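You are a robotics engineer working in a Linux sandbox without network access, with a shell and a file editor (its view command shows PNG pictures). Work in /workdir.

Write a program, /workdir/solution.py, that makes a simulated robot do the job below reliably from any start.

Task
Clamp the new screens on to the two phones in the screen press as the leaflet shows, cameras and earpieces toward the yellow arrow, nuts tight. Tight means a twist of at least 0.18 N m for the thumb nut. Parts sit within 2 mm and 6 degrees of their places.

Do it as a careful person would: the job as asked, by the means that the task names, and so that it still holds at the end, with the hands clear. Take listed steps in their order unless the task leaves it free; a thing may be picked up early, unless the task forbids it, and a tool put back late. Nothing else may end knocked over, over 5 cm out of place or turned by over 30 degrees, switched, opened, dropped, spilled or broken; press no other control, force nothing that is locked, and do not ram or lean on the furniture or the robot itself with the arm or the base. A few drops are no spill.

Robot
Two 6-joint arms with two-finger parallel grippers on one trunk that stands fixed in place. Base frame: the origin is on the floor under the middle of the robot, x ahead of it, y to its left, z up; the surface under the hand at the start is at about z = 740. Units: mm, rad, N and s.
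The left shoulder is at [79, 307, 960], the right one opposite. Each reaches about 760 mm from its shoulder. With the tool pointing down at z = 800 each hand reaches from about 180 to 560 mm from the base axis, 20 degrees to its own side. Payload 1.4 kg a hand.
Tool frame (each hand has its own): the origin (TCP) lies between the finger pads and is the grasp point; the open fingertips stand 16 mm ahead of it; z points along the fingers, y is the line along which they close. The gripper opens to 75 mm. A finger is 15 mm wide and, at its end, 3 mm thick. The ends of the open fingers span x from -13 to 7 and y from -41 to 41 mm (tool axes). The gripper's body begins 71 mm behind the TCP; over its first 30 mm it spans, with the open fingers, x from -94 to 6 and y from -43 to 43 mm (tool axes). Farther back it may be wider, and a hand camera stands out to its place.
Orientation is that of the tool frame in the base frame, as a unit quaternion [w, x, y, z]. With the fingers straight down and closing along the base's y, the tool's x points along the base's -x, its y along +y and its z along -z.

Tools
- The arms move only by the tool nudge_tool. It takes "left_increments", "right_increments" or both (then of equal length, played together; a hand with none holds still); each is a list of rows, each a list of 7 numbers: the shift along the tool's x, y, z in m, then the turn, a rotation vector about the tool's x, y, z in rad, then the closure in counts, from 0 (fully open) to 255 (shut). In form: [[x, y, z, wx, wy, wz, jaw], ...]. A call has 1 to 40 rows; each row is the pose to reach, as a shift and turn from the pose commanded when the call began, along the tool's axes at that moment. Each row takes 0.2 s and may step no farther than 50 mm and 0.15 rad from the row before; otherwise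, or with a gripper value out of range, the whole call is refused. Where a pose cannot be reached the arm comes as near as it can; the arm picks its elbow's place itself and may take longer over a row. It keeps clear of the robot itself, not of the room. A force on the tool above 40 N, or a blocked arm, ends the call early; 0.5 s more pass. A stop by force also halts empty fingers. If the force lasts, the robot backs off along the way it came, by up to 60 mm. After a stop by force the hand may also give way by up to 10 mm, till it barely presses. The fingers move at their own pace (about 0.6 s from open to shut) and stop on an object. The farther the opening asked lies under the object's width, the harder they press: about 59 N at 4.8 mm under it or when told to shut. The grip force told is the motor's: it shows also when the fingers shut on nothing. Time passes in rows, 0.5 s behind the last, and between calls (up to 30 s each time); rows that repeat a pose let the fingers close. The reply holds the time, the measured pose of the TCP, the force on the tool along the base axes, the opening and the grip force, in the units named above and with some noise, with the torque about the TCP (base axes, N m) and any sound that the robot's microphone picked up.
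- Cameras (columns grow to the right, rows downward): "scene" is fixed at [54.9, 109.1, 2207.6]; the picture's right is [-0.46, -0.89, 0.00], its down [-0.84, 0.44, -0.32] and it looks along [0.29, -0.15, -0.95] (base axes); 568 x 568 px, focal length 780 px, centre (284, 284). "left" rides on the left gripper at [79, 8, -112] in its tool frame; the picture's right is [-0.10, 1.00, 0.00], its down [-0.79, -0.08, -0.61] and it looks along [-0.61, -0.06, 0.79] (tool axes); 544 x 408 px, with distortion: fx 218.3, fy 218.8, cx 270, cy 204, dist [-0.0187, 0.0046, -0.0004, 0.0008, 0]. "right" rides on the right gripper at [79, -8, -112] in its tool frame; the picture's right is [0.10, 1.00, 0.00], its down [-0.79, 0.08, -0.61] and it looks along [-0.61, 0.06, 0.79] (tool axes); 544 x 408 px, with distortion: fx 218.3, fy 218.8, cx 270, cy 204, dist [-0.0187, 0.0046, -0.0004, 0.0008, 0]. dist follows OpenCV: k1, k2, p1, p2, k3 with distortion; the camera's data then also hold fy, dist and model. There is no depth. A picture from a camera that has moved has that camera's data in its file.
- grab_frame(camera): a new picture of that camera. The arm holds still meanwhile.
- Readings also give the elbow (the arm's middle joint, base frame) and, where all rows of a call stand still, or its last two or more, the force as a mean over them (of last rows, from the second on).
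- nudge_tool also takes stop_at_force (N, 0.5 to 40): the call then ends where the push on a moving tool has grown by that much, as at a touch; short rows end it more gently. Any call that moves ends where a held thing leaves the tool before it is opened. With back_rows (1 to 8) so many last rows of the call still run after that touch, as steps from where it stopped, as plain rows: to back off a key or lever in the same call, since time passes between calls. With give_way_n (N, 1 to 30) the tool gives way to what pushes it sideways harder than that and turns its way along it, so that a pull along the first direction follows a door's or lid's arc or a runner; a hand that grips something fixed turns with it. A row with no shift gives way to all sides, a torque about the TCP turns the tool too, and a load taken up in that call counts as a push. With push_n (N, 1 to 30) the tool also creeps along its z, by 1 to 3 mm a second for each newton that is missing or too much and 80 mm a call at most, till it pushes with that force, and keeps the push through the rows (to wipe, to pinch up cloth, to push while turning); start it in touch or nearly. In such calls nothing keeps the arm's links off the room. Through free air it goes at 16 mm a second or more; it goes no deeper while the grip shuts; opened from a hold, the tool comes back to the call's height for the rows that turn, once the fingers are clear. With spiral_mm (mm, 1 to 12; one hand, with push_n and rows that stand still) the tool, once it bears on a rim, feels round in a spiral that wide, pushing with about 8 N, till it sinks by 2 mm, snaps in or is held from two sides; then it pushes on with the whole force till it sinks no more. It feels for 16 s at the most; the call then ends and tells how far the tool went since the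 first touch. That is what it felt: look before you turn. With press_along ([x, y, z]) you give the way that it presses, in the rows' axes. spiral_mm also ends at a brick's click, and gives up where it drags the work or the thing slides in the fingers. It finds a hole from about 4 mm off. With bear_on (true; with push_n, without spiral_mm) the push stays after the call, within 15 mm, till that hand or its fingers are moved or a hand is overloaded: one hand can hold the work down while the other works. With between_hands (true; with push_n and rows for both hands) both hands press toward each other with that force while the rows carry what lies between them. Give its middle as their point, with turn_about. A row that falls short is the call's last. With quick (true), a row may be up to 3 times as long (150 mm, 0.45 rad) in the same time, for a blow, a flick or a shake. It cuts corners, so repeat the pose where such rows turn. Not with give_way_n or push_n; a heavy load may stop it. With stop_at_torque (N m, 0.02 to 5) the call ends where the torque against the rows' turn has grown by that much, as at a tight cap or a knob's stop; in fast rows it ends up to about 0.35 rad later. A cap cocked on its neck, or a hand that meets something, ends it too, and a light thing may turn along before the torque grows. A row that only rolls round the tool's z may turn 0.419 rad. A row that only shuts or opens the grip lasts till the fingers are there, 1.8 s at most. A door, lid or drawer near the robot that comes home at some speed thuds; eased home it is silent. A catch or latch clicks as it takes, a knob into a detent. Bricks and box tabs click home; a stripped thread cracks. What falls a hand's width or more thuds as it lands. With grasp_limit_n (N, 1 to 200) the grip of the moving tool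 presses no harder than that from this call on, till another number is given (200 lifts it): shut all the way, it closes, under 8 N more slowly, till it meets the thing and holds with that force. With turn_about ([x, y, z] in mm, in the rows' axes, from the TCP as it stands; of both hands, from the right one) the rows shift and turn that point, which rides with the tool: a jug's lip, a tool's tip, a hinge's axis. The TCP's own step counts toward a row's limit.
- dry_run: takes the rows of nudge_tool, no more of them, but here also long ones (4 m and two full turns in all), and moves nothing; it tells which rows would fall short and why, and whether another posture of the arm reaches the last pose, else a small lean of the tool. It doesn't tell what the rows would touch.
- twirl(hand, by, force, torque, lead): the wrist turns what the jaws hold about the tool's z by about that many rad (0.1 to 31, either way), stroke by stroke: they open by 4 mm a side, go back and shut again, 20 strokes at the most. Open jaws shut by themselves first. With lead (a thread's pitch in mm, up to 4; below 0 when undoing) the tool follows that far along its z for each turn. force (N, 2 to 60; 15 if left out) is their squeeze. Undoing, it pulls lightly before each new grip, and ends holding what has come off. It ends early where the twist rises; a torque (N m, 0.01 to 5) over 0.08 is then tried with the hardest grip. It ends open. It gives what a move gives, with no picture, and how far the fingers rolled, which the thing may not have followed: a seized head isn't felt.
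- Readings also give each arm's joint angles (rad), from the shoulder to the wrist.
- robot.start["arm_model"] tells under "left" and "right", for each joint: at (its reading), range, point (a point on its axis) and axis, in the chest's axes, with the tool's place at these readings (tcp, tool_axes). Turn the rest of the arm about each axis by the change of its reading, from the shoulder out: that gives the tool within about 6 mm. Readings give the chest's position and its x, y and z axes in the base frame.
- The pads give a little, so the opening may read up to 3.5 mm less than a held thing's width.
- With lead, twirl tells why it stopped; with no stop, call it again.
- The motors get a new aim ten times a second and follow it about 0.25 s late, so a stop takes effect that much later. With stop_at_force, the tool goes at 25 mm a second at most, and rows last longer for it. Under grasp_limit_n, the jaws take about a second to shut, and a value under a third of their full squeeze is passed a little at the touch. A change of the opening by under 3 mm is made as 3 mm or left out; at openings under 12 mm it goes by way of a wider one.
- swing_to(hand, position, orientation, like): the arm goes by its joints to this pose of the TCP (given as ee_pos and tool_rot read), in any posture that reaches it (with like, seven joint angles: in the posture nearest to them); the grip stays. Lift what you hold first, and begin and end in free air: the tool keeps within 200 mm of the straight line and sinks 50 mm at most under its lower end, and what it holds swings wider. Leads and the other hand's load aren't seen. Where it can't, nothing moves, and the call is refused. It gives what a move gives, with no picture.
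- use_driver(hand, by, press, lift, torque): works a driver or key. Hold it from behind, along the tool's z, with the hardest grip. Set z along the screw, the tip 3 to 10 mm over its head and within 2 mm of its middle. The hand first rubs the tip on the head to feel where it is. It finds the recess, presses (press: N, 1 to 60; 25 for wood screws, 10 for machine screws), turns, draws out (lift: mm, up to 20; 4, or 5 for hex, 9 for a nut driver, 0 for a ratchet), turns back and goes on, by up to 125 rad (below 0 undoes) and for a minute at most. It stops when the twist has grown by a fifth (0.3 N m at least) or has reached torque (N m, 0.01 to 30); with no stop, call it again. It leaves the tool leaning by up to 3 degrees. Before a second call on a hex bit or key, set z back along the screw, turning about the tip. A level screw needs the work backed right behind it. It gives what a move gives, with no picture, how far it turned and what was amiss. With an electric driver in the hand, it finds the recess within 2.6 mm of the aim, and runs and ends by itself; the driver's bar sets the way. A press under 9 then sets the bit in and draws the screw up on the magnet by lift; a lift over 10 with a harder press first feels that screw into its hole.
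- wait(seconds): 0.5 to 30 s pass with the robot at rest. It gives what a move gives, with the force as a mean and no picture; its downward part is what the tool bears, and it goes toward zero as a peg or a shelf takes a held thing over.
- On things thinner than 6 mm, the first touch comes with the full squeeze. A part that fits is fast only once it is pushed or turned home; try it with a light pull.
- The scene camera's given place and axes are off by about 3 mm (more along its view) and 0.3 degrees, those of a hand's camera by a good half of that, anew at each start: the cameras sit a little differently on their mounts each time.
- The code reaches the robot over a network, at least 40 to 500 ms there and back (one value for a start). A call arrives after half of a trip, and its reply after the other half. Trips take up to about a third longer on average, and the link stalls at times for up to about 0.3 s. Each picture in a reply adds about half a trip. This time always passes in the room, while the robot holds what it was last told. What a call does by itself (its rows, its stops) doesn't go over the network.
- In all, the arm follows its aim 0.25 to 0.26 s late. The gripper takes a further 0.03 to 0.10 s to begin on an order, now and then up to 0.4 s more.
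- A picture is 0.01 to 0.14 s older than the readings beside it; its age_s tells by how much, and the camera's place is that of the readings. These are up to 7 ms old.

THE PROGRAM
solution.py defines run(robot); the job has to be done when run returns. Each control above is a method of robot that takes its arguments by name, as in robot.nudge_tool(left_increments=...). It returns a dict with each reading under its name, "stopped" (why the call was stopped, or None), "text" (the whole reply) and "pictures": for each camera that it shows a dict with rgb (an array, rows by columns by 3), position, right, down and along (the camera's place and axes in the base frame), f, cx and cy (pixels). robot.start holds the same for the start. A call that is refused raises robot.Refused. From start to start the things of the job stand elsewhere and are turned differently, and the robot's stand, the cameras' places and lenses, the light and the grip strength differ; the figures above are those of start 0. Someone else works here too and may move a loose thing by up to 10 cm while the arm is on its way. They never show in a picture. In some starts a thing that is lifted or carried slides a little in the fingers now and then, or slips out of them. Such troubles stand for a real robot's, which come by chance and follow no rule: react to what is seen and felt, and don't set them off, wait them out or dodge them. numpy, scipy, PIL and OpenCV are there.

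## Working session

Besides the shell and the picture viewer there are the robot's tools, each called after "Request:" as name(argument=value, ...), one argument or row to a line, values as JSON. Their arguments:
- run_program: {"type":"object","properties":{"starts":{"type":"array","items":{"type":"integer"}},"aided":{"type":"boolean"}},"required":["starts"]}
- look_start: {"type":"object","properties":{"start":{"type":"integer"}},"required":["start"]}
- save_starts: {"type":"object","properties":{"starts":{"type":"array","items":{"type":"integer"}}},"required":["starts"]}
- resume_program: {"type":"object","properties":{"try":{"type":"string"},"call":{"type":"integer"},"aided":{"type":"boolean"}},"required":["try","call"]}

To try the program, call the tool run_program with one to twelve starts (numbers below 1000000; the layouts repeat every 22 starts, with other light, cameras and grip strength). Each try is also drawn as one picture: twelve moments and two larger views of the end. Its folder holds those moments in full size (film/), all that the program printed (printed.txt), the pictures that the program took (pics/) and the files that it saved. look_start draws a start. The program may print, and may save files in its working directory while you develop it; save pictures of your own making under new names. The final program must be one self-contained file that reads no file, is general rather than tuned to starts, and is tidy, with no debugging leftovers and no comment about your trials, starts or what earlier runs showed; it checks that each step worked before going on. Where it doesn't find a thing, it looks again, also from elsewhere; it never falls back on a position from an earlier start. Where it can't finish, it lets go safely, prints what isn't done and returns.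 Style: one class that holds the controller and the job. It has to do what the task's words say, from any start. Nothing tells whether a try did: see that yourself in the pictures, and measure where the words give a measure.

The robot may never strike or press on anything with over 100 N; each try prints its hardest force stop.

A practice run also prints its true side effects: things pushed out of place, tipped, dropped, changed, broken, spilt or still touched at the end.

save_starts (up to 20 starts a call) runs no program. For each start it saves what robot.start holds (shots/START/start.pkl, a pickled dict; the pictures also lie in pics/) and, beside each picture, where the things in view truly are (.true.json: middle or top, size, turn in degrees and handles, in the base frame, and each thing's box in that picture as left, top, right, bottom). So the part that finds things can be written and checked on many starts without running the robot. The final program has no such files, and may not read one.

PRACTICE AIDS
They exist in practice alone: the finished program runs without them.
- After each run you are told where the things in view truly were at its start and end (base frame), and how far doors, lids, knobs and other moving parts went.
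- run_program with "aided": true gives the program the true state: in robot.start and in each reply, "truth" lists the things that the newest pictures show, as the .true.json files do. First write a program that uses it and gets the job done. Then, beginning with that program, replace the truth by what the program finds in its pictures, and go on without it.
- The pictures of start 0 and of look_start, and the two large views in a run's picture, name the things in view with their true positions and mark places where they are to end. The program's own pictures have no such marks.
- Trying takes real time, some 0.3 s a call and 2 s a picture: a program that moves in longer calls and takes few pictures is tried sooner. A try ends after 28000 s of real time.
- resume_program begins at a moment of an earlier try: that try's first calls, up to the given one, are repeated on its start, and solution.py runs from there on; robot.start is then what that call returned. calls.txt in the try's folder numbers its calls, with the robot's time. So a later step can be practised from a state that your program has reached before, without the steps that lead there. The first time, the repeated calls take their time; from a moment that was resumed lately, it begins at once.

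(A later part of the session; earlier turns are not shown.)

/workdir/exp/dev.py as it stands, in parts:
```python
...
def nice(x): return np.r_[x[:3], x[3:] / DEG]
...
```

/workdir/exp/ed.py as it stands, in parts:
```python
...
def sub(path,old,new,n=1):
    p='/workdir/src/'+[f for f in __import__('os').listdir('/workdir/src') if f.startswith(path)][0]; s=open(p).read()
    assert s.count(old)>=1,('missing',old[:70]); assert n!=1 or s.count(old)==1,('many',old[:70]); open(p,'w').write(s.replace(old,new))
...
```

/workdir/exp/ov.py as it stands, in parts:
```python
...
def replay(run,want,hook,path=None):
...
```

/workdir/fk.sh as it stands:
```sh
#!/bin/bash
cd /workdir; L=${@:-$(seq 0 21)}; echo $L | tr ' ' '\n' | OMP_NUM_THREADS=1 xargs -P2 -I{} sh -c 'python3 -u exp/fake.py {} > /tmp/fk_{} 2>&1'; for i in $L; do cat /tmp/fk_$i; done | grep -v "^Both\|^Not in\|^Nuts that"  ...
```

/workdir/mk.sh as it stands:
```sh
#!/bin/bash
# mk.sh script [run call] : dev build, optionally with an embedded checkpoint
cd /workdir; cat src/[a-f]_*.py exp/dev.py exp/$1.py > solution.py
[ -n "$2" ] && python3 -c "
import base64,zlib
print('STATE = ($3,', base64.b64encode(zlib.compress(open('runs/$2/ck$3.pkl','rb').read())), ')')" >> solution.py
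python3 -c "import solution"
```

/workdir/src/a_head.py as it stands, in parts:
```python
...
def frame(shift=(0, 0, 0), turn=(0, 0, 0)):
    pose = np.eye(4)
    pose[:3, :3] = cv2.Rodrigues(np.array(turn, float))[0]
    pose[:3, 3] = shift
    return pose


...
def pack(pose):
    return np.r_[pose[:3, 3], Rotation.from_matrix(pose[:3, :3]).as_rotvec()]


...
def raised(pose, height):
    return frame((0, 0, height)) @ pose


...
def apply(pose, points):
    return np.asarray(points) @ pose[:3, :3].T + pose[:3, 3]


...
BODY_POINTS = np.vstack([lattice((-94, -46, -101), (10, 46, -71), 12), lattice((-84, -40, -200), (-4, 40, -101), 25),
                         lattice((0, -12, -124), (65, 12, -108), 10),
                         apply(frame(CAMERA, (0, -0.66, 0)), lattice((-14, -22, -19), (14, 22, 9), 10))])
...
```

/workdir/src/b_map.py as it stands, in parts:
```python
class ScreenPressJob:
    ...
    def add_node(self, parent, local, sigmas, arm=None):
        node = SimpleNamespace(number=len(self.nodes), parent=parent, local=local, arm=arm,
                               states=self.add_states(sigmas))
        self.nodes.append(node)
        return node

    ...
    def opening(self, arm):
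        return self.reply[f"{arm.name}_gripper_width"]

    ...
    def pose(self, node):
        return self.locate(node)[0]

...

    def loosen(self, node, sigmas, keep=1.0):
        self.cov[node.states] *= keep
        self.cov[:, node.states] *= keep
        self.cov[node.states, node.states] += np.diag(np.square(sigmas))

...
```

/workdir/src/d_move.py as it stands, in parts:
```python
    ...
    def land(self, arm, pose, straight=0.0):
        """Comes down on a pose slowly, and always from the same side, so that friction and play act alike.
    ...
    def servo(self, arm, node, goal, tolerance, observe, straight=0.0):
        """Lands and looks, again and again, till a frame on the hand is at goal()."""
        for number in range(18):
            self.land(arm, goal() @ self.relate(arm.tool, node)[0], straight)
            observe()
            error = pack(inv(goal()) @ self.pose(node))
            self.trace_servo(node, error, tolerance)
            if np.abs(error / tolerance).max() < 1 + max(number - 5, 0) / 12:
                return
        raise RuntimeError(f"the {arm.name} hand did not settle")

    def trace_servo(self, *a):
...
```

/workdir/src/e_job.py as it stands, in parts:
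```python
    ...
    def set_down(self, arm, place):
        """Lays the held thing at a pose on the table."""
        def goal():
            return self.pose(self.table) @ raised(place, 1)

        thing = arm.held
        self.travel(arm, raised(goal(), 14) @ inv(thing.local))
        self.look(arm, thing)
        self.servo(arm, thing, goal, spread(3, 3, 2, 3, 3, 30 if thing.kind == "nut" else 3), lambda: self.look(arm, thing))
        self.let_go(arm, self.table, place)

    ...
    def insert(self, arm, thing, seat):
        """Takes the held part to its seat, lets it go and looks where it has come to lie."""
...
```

```bash
cd /workdir && ls runs | tail -15; d=$(ls -d runs/027*30); grep -n "PICK nut" $d/dev.txt | head -8; awk -F'[][]' '$2>=386 && $2<=412' $d/dev.txt | grep -v "see " | cut -c1-170 | head -40
```

```text
026_start42
026_start43
027_start23
027_start27
027_start28
027_start29
027_start30
027_start34
027_start36
027_start38
027_start42
027_start43
028_start27
029_start12
030_start16
445:[294] PICK nut right lean 25 cost 21 [-4.5  0.  22.5] at [ 605.6 -259.3  737. ]
487:[324] PICK nut right lean 25 cost 22 [-4.4  0.9 22.5] at [ 602.9 -420.1  736.8]
520:[348] PICK nut right lean 30 cost 34 [-5.4  0.  22.4] at [ 644.  -183.6  736.4]
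547:[368] PICK nut right lean 48 cost 71 [-9.1  1.3 20.9] at [679.4 -53.8 736. ]
586:[390] PICK nut right lean 46 cost 72 [-8.7  0.6 21.1] at [673.3 -65.1 735. ]
645:[429] PICK nut right lean 48 cost 73 [-8.9  2.5 20.9] at [673.3 -65.8 735.3]
703:[470] PICK nut right lean 5 cost 1 [-0.9  0.  21.5] at [ 480.4 -304.9  737.2]
[386]       drive r 7 want [  0 -66 -72 138   0   0] miss [ 1 13  0 -2 -2  0] sag [ 0  4 -1 -3  3 -2]
[387]       drive r 3 want [  0  -7 -18  25   0   0] miss [  0   6  12 -12   0   1] sag [ 0  4 -1 -3  3 -2]
[389]       drive r 17 want [  18 -413   55  764  179   78] miss [ 2  2  7 -3 -5  0] sag [ 0  4 -1 -3  3 -2]
[390]   cand nut [676.  -75.3  29. ] 1.00 0.08 0
[390]   cand nut [667. -66.   0.] 1.00 0.98 1
[390]   cand nut [ 553. -183.    0.] 0.93 0.16 3
[390]   cand nut [577. 264.   0.] 1.00 0.52 3
[390]   cand nut [616. 255.   0.] 1.00 0.62 3
[390]   cand nut [655. -69.  11.] 1.00 0.98 3
[390]   cand nut [571. 249.  11.] 1.00 0.49 3
[390]   cand nut [ 544. -180.   11.] 0.89 0.17 5
[390]   cand nut [619. 255.  11.] 1.00 0.64 0
[390] PICK nut right lean 46 cost 72 [-8.7  0.6 21.1] at [673.3 -65.1 735. ]
[391]       drive r 17 want [  -1  515 -173 -721 -183  -32] miss [ 1  2  1 -5  3 -6] sag [ 0  4 -1 -3  3 -2]
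[393]       drive r 14 want [ -18   18  156 -210   65  -79] miss [ 1 -8  4  4  1 -1] sag [ 0  4 -1 -3  3 -2]
[394]    servo tool [-2.7  1.8 -2.6  0.7  0.3  0.6] 3.2
[395]       drive r 10 want [ -5  -7  33 -36  13 -16] miss [ 5 -6 -6  6 -2 13] sag [ 0  7 -3 -4  2 -2]
[396]    servo tool [-4.5  4.1 -3.  -0.2 -0.4  0.8] 3.8
[397]       drive r 10 want [ -5   5   7  -5   1 -16] miss [ 4 -8 -2  4  7 12] sag [-2  9 -1 -6  3 -7]
[398]    servo tool [-3.9  4.5 -3.5 -0.7 -0.3  0.6] 4.3
[399]       drive r 10 want [ -4   9   0  -2  -7 -12] miss [ 4 -8  0  1  5  3] sag [ -3  11   0  -7   1 -11]
[400]    servo tool [-3.8  3.9 -3.5 -0.4 -0.2  0.2] 4.3
[401]       drive r 10 want [ -5   6   8 -10  -2  -5] miss [ 4 -5 -7  6  3  6] sag [ -5  14   0  -8  -1 -12]
[402]    servo tool [-3.8  3.7 -3.5 -0.4 -0.2  0.2] 4.4
[403]       drive r 10 want [-4  7  4 -7 -3 -5] miss [ 4 -6 -6  9  2  3] sag [ -6  16   2 -10  -2 -14]
[404]    servo tool [-3.4  3.3 -3.4 -0.2  0.1  0.1] 4.2
[405]       drive r 10 want [ -4   3  14 -18  -2  -5] miss [ 3 -8 -3  7  2  4] sag [ -7  18   4 -13  -3 -15]
[406]    servo tool [-3.7  3.2 -4.1 -0.3 -0.2  0.1] 5.2
[407]       drive r 10 want [-4 12 -4 -4 -2 -3] miss [  3 -10  -1   5   0   3] sag [ -9  20   5 -16  -4 -16]
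[408]    servo tool [-4.2  2.6 -3.8 -0.2 -0.4  0.1] 4.7
[409]       drive r 10 want [-4 12 -5  0  2 -3] miss [ 3 -8 -2  5  2  3] sag [-10  20   6 -18  -4 -18]
[410]    servo tool [-4.   2.8 -3.7 -0.4 -0.3  0.1] 4.6
[411]       drive r 10 want [-3 11 -2 -3 -3 -2] miss [ 3 -9  1  2  4  1] sag [-11  20   7 -19  -4 -19]
[412]    servo tool [-3.9  2.6 -3.3 -0.3 -0.2 -0. ] 4.2
```

```bash
cd /workdir && cat exp/ov.py exp/ck.py exp/ed.py; ls exp; cat exp/r9.py
```

```text
"""ov.py RUN:call[,call] ... [--zoom]: overlays from several runs, using each run's own program, starting from the nearest checkpoint"""
import sys,re; sys.path.insert(0,'/workdir/exp')
from replay import *
def replay(run,want,hook,path=None):
    m=load(path or folder(run)+"/solution.py"); m.checkpoint=lambda j:None; rb=Play(run,max(want))
    cks=[int(re.findall(r'ck(\d+)',f)[0]) for f in glob.glob(folder(run)+'/ck*.pkl')]
    class J(m.Dev):
        def track(s,view,*a,**k):
            super().track(view,*a,**k)
            if len(rb.log) in want: hook(m,s,view,len(rb.log))
    job=m.restore(J,rb) if m.STATE else J(rb)
    import io,contextlib
    try:
        with contextlib.redirect_stdout(io.StringIO()): m.script(job)
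    except End: pass
    return job
if __name__=='__main__':
    ims=[]; zoom='--zoom' in sys.argv
    for a in sys.argv[1:]:
        if a[0]=='-': continue
        run,c=a.split(':'); replay(run,list(map(int,c.split(','))),lambda m,s,v,k: ims.append(overlay(m,s,v,4 if zoom else 2)))
    ims=[im[300:860,720:1440] if zoom else im[:570,130:950] for im in ims]
    if len(ims)>1: ims+=[ims[0]*0]*(len(ims)%2); ims=[np.hstack(ims[i:i+2]) for i in range(0,len(ims),2)]
    cv2.imwrite('/workdir/v/a.png',np.vstack(ims)[...,::-1])
import sys,glob,pickle,re
sys.path.insert(0,'/workdir/exp')
from replay import *
m=load('/workdir/solution.py'); D=m.DEG
def ck(run,call=None):
    fs=sorted(glob.glob(folder(run)+'/ck*.pkl'),key=lambda f:int(re.findall(r'ck(\d+)',f)[0]))
    f=fs[-1] if call is None else folder(run)+f'/ck{call}.pkl'
    job=m.Dev.__new__(m.Dev); vars(job).update(pickle.load(open(f,'rb'))); job.robot=m.SimpleNamespace(log=[]); return job
import re
def sub(path,old,new,n=1):
    p='/workdir/src/'+[f for f in __import__('os').listdir('/workdir/src') if f.startswith(path)][0]; s=open(p).read()
    assert s.count(old)>=1,('missing',old[:70]); assert n!=1 or s.count(old)==1,('many',old[:70]); open(p,'w').write(s.replace(old,new))
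def method(path,name,new):
    p='/workdir/src/'+[f for f in __import__('os').listdir('/workdir/src') if f.startswith(path)][0]; s=open(p).read()
    m=re.search(r'^    def '+name+r'\(.*?(?=^    def |^    @|^    # |\Z)',s,re.S|re.M); assert m,name
    open(p,'w').write(s[:m.start()]+(new.strip('\n')+'\n\n' if new else '')+s[m.end():])
b1.py
b2.py
base.py
c1.py
c2.py
c3.py
c4.py
c5.py
c6.py
c7.py
cal.py
ck.py
dev.py
e1.py
e2.py
e3.py
ed.py
fake.py
k1.py
k2.py
k3.py
k4.py
ov.py
p1.py
p2.py
p3.py
q1.py
q2.py
q3.py
r1.py
r10.py
r11.py
r12.py
r2.py
r3.py
r4.py
r5.py
r6.py
r7.py
r8.py
r9.py
replay.py
t1.py
t2.py
vis0.py
x1.py
x2.py
x3.py
x4.py
x5.py
x6.py
x7.py
from p1 import *
for i in (0,4,5,8,9,10,14,15,17,19,21):
    job=world(i); z=14
    for pair in (job.moulds, job.phones, job.screens, job.pads, job.bars):
        for t,y in zip(pair,(46,-46)): t.parent=job.press; t.local=m.frame((0,y,z))
        z+=t.size[2]
    out=[]
    for t in sorted(job.nuts,key=lambda t:t.local[0,3]):
        if t.local[0,3]>640:
            for dx in (-30,-24,-18,-12,-6,0,6):
                for a in job.arms: a.foot.local[:3,3]=a.shoulder+(dx,0,8)
                p=job.plan(t,job.pose(t),job.pose(t),rough=True)
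                if p: break
            if dx>-30: out.append(f'{t.local[:2,3]}: {dx} {p and (p.arm.name[0],round(p.lean/D))}')
        t.found=False
    print(i,*out,flush=True)
```

```bash
cd /workdir && cat > /tmp/z1.py <<'E'
import sys; sys.path.insert(0,'/workdir/exp')
from ov import *
out=[]
def hook(m,s,v,k):
    arm=v.arm; T=s.pose(arm.tool); o=f'{k} tool {T[:3,3]} z {T[:3,2]*100} y {T[:3,1]*100} F {s.reply["right_wrist_force"]} M {s.reply["right_moment"]} open {s.opening(arm)}'
    for t in s.things:
        if t.found and t.parent is s.press and t.kind in('nut','bar','pad','mould'):
            P=np.vstack([np.r_[p.points,p.points-(0,0,p.top-p.bottom)] for p in t.pieces]); Q=m.apply(m.inv(T)@s.pose(t),P)
            d=np.linalg.norm(Q[:,None]-m.BODY_POINTS,axis=2); i,j=np.unravel_index(d.argmin(),d.shape)
            if d.min()<30: o+=f'\n    {t.name} d {d.min():.0f} at {Q[i]} body {m.BODY_POINTS[j]}'
    o+=f'\n    table {m.apply(m.inv(s.pose(s.table))@T,m.BODY_POINTS)[:,2].min():.1f}'
    out.append(o)
replay('027_start30',[372,380,384,396,410,433,437,466],hook)
print('\n'.join(out))
E
python3 /tmp/z1.py; d=$(ls -d runs/027*30); awk -F'[][]' '($2>=368 && $2<=386)||($2>=429&&$2<=470)' $d/dev.txt | grep -v "see \|drive\|cand" | cut -c1-100 | head -50
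```

```text
372 tool [670.2 -49.2 760.5] z [ 74.7  -1.  -66.5] y [  2.1 100.    0.8] F [-3.6, -0.9, 1.8] M [-0.02, -0.03, -0.09] open 41.0
    blue mould d 26 at [ 71.7 -47.5 -98.4] body [  77.2  -22.  -102. ]
    pad d 20 at [  96.   -40.5 -130.1] body [  94.3  -22.  -124.1]
    table 24.5
380 tool [670.7 -52.7 760.1] z [ 74.3  -1.6 -66.9] y [  2.4 100.    0.3] F [-3.3, -0.4, 0.5] M [-0.01, -0.01, -0.07] open 41.0
    blue mould d 23 at [ 72.4 -44.3 -98.5] body [  77.2  -22.  -102. ]
    pad d 17 at [  96.9  -37.4 -130.1] body [  94.3  -22.  -124.1]
    bar d 30 at [  97.6  -50.5 -131.2] body [  94.3  -22.  -124.1]
    table 24.9
384 tool [670.8 -53.5 757.3] z [ 74.2  -1.5 -67. ] y [  2.2 100.    0.1] F [-8.0, -2.7, 2.2] M [-0.04, 0.01, -0.06] open 26.9
    blue mould d 22 at [ 80.4 -43.3 -91.7] body [ 84.5 -22.  -96.3]
    pad d 16 at [ 100.6  -36.4 -127.1] body [  94.3  -22.  -124.1]
    bar d 29 at [  95.9  -49.5 -133. ] body [  94.3  -22.  -124.1]
    nut d 29 at [  25.6  -70.5 -102.6] body [  10.  -46. -101.]
    table 22.3
396 tool [665.5 -61.6 761.8] z [ 72.1   3.5 -69.2] y [-3.2 99.9  1.7] F [1.4, 1.2, 3.7] M [-0.13, 0.48, -0.22] open 41.7
    blue mould d 11 at [ 75.5 -29.3 -94.4] body [  77.2  -22.  -102. ]
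    pad d 3 at [  98.5  -22.7 -112. ] body [  96.   -22.  -111.1]
    bar d 12 at [ 100.6  -32.5 -125.2] body [  94.3  -22.  -124.1]
    nut d 22 at [ 27.  -59.8 -94.9] body [ 10. -46. -91.]
    table 30.2
410 tool [664.7 -63.1 761.8] z [ 72.    3.5 -69.3] y [-4.1 99.9  0.7] F [-16.0, -4.4, 8.5] M [-0.19, 0.79, -0.29] open 41.7
    blue mould d 10 at [ 75.5 -26.8 -93.7] body [  77.2  -22.  -102. ]
    pad d 3 at [  92.3  -23.  -104.8] body [  90.3  -22.  -103.7]
    bar d 10 at [ 100.7  -29.7 -124.4] body [ 101.7  -22.  -118.4]
    nut d 21 at [ 27.4 -58.  -94.3] body [ 10. -46. -91.]
    table 30.6
433 tool [665.2 -71.4 752.9] z [ 73.4 -13.1 -66.6] y [16.2 98.7 -1.6] F [-8.0, -3.2, 3.9] M [-0.01, 0.05, -0.04] open 41.7
    blue mould d 25 at [ 62.  -42.8 -97.1] body [  69.8  -22.  -107.8]
    pad d 18 at [  94.1  -39.8 -126.7] body [  94.3  -22.  -124.1]
    bar d 24 at [ 24.3 -65.3 -73.6] body [ 10. -46. -71.]
    nut d 20 at [ 13.8 -65.3 -94.9] body [ 10. -46. -91.]
    table 17.0
437 tool [666.6 -70.1 752.8] z [ 73.6 -12.7 -66.5] y [16.  98.7 -1.2] F [2.7, 2.9, 4.7] M [0.1, 0.02, 0.02] open 41.7
    blue mould d 25 at [ 61.4 -43.  -97. ] body [  69.8  -22.  -107.8]
    pad d 19 at [  94.5  -41.  -127.9] body [  94.3  -22.  -124.1]
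    bar d 26 at [ 24.8 -66.6 -74.9] body [ 10. -46. -71.]
    nut d 21 at [ 15.9 -66.1 -98.2] body [  10.  -46. -101.]
    table 16.8
466 tool [ 467.4 -300.5  753.4] z [ 74.7 -31.4 -58.7] y [40.  91.6  2. ] F [-2.4, 0.3, 1.8] M [-0.02, 0.06, -0.1] open 26.9
    red mould d 26 at [ 34.   56.5 -77.8] body [ 10.  46. -81.]
    pad d 21 at [ 20.8  62.1 -64.2] body [ 10.  46. -71.]
    bar d 29 at [ 15.3  74.7 -73.5] body [ 10.  46. -71.]
    table 2.2
[368] SEATED nut [ 0.1 -0.  -0.1 -0.1 -0.   0.3] F [array([-1. , -0.8, -2.9]), array([3.1, 0.6, 0.2]
[368] PICK nut right lean 48 cost 71 [-9.1  1.3 20.9] at [679.4 -53.8 736. ]
[372]    servo tool [-2.5  4.4 -2.5 -0.4 -0.4  0.3] 3.2
[374]    servo tool [-5.5  0.7 -1.1 -0.5 -0.7  0.2] 2.7
[376]    servo tool [-1.5  0.7  0.9  0.  -0.4  0.1] 1.2
[378]    servo tool [ 3.9 -1.4  1.3  0.2  0.4 -0.4] 1.9
[380]    servo tool [-2.6  0.9 -1.9 -0.1 -0.1  0.1] 2.4
[382]    servo tool [ 0.8 -0.2 -0.7  0.2  0.3 -0.1] 0.9
[383]    jaws 0 26.9 23.7
[384] DOWN [ 482. -305.    0.]
[385] TROUBLE stopped in row 13 (right hand): the held thing left the tool; the commanded pose is no
[429] PICK nut right lean 48 cost 73 [-8.9  2.5 20.9] at [673.3 -65.8 735.3]
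[433]    servo tool [ 1.2 -6.5  4.2  0.8 -0.3 -0.5] 5.3
[435]    servo tool [ 0.  -4.3  5.7  0.6 -0.2 -0.4] 7.2
[437]    servo tool [ 0.5 -4.8  5.3  0.6 -0.4 -0.3] 6.6
[439]    servo tool [ 4.3 -5.9  0.1  0.9  0.4 -0.2] 3.9
[441]    servo tool [ 1.1 -1.   4.2  0.2 -0.  -0.3] 5.3
[443]    servo tool [ 2.6 -0.3  2.2  0.1  0.2  0.1] 2.8
[445]    servo tool [ 3.9 -1.7  1.3  0.4  0.4 -0.4] 1.9
[447]    servo tool [ 1.9 -0.6  0.7 -0.1  0.1  0.1] 0.9
[448]    jaws 0 26.9 23.5
[449] DOWN [ 482. -305.    0.]
[454]    servo nut [-1.   0.  -2.3  0.5  0.2  0.2] 1.1
[456]    servo nut [-1.1 -0.4 -2.4 -0.1  0.4  0.3] 1.2
[458]    servo nut [-1.4 -0.3 -2.4 -0.1  0.6  0.1] 1.2
[460]    servo nut [-2.6 -0.7 -2.5 -0.1  0.8 -0. ] 1.2
[462]    servo nut [-1.9 -1.  -2.4 -0.1  0.5 -0. ] 1.2
[464]    servo nut [-0.9 -0.1 -2.2  0.   0.2 -0.2] 1.1
[466]    servo nut [-2.6 -0.3 -2.3 -0.   0.7  0. ] 1.1
[468]    servo nut [-1.1 -0.2 -2.1 -0.   0.4  0.1] 1.0
[469]    jaws 41.4320930258733 41.7 0.2
[470] PICK nut right lean 5 cost 1 [-0.9  0.  21.5] at [ 480.4 -304.9  737.2]
```

```bash
cd /workdir && cat > /tmp/z1.py <<'E'
import sys; sys.path.insert(0,'/workdir/exp')
from ov import *
out=[]
def hook(m,s,v,k):
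    t=[n for n in s.nuts if n.parent is not s.press][0]
    out.append(f'{k} {m.nice(m.pack(s.pose(t)))} {m.nice(np.sqrt(np.diag(s.cov)[t.states]))}')
replay('027_start30',[368,370,372,380,392,394,396,410,429,431,433,437],hook)
print('\n'.join(out))
E
python3 /tmp/z1.py
```

```text
368 [679.4 -53.8 736.    0.1   0.1   6.7] [0.7 1.4 0.2 0.1 0.1 4.3]
370 [679.4 -53.7 735.9   0.1   0.1   6.7] [0.7 1.5 0.2 0.1 0.1 4.3]
372 [679.4 -53.8 736.    0.    0.1   6.7] [0.7 1.5 0.2 0.1 0.1 4.3]
380 [679.5 -53.8 736.    0.    0.1   6.7] [0.7 1.5 0.2 0.1 0.1 4.3]
392 [673.5 -65.1 735.1   0.3   0.5   5.2] [1.9 1.5 1.7 0.8 0.7 5.7]
394 [673.5 -65.2 735.2   0.3   0.2   6.2] [1.3 1.5 1.1 0.5 0.5 4.6]
396 [673.4 -65.3 735.3   0.2   0.2   6.2] [1.2 1.5 1.  0.4 0.4 4.5]
410 [673.3 -65.5 735.3   0.1   0.2   6.2] [1.  1.5 0.8 0.3 0.3 4.3]
431 [672.9 -65.9 735.7   0.    0.1   7.1] [0.9 1.5 0.5 0.2 0.2 4.1]
433 [673.  -66.1 735.7  -0.    0.1   6.9] [0.8 1.5 0.5 0.2 0.2 4.1]
437 [672.8 -66.2 735.8  -0.    0.1   7.1] [0.8 1.5 0.5 0.2 0.2 4.1]
```

```bash
cd /workdir && cp -r src /tmp/src_bak2 && cat > /tmp/e.py <<'E'
import sys; sys.path.insert(0,'/workdir/exp')
from ed import *
sub('b_','''local=local, arm=arm,
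''','''local=local, arm=arm, kind=None,
''')
sub('b_','''    def loosen(self, node, sigmas, keep=1.0):
''','''    def loosen(self, node, sigmas, keep=1.0):
        """Makes a frame less certain. A nut is round, so its frame is never turned."""
''')
sub('b_','''+= np.diag(np.square(sigmas))''','''+= np.diag(np.square(sigmas) * (1, 1, 1, 1, 1, node.kind != "nut"))''')
sub('d_','''        for number in range(18):
            self.land(''','''        sag = arm.sag
        for number in range(18):
            self.land(''')
sub('d_','''                return
        raise RuntimeError(f"the {arm.name} hand did not settle")''','''                return
        arm.sag = sag
        raise RuntimeError(f"the {arm.name} hand did not settle")''')
sub('e_','''        """Lays the held thing at a pose on the table."""
        def goal():
            return self.pose(self.table) @ raised(place, 1)

        thing = arm.held
''','''        """Lays the held thing at a pose on the table. A nut that has tipped in the fingers is left to right itself."""
        def goal():
            tip = pack(inv(gripped) @ thing.local)[3:] * (thing.kind == "nut")
            return self.pose(self.table) @ raised(place, 1 + 8 * norm(tip)) @ frame(turn=tip)

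        thing, gripped = arm.held, arm.held.local
''')
E
python3 /tmp/e.py && ./mk.sh x5 && timeout 570 ./fk.sh 1 12 5 8 14 21 20 7
```

```text
1 233s  mo:r5/76> ph:r5/184> sc:r5/191> pa:r-15/73> DRAGr199[50.  0.] nu:r42/129> nu:r10/146>
12 50s  ph:r5/128> sc:r0/146> DRAGl193[50.  0.]
5 164s  mo:r5/50 ph:r5/157> ph:r30/60> sc:r30/156> nu:r25/60> nu:r45/61> nu:r42/177>
8 125s  ph:r5/108> sc:r5/140> nu:r42/95> nu:r51/80>
14 120s  ph:r5/74> sc:r5/84> nu:r42/121> nu:r54/99>
21 83s  ph:r5/65> sc:r15/84> nu:l51/79> nu:l44/58> Tr35/90
20 43s  ph:r10/83>
7 53s  ph:r-5/93> sc:r0/92>
```

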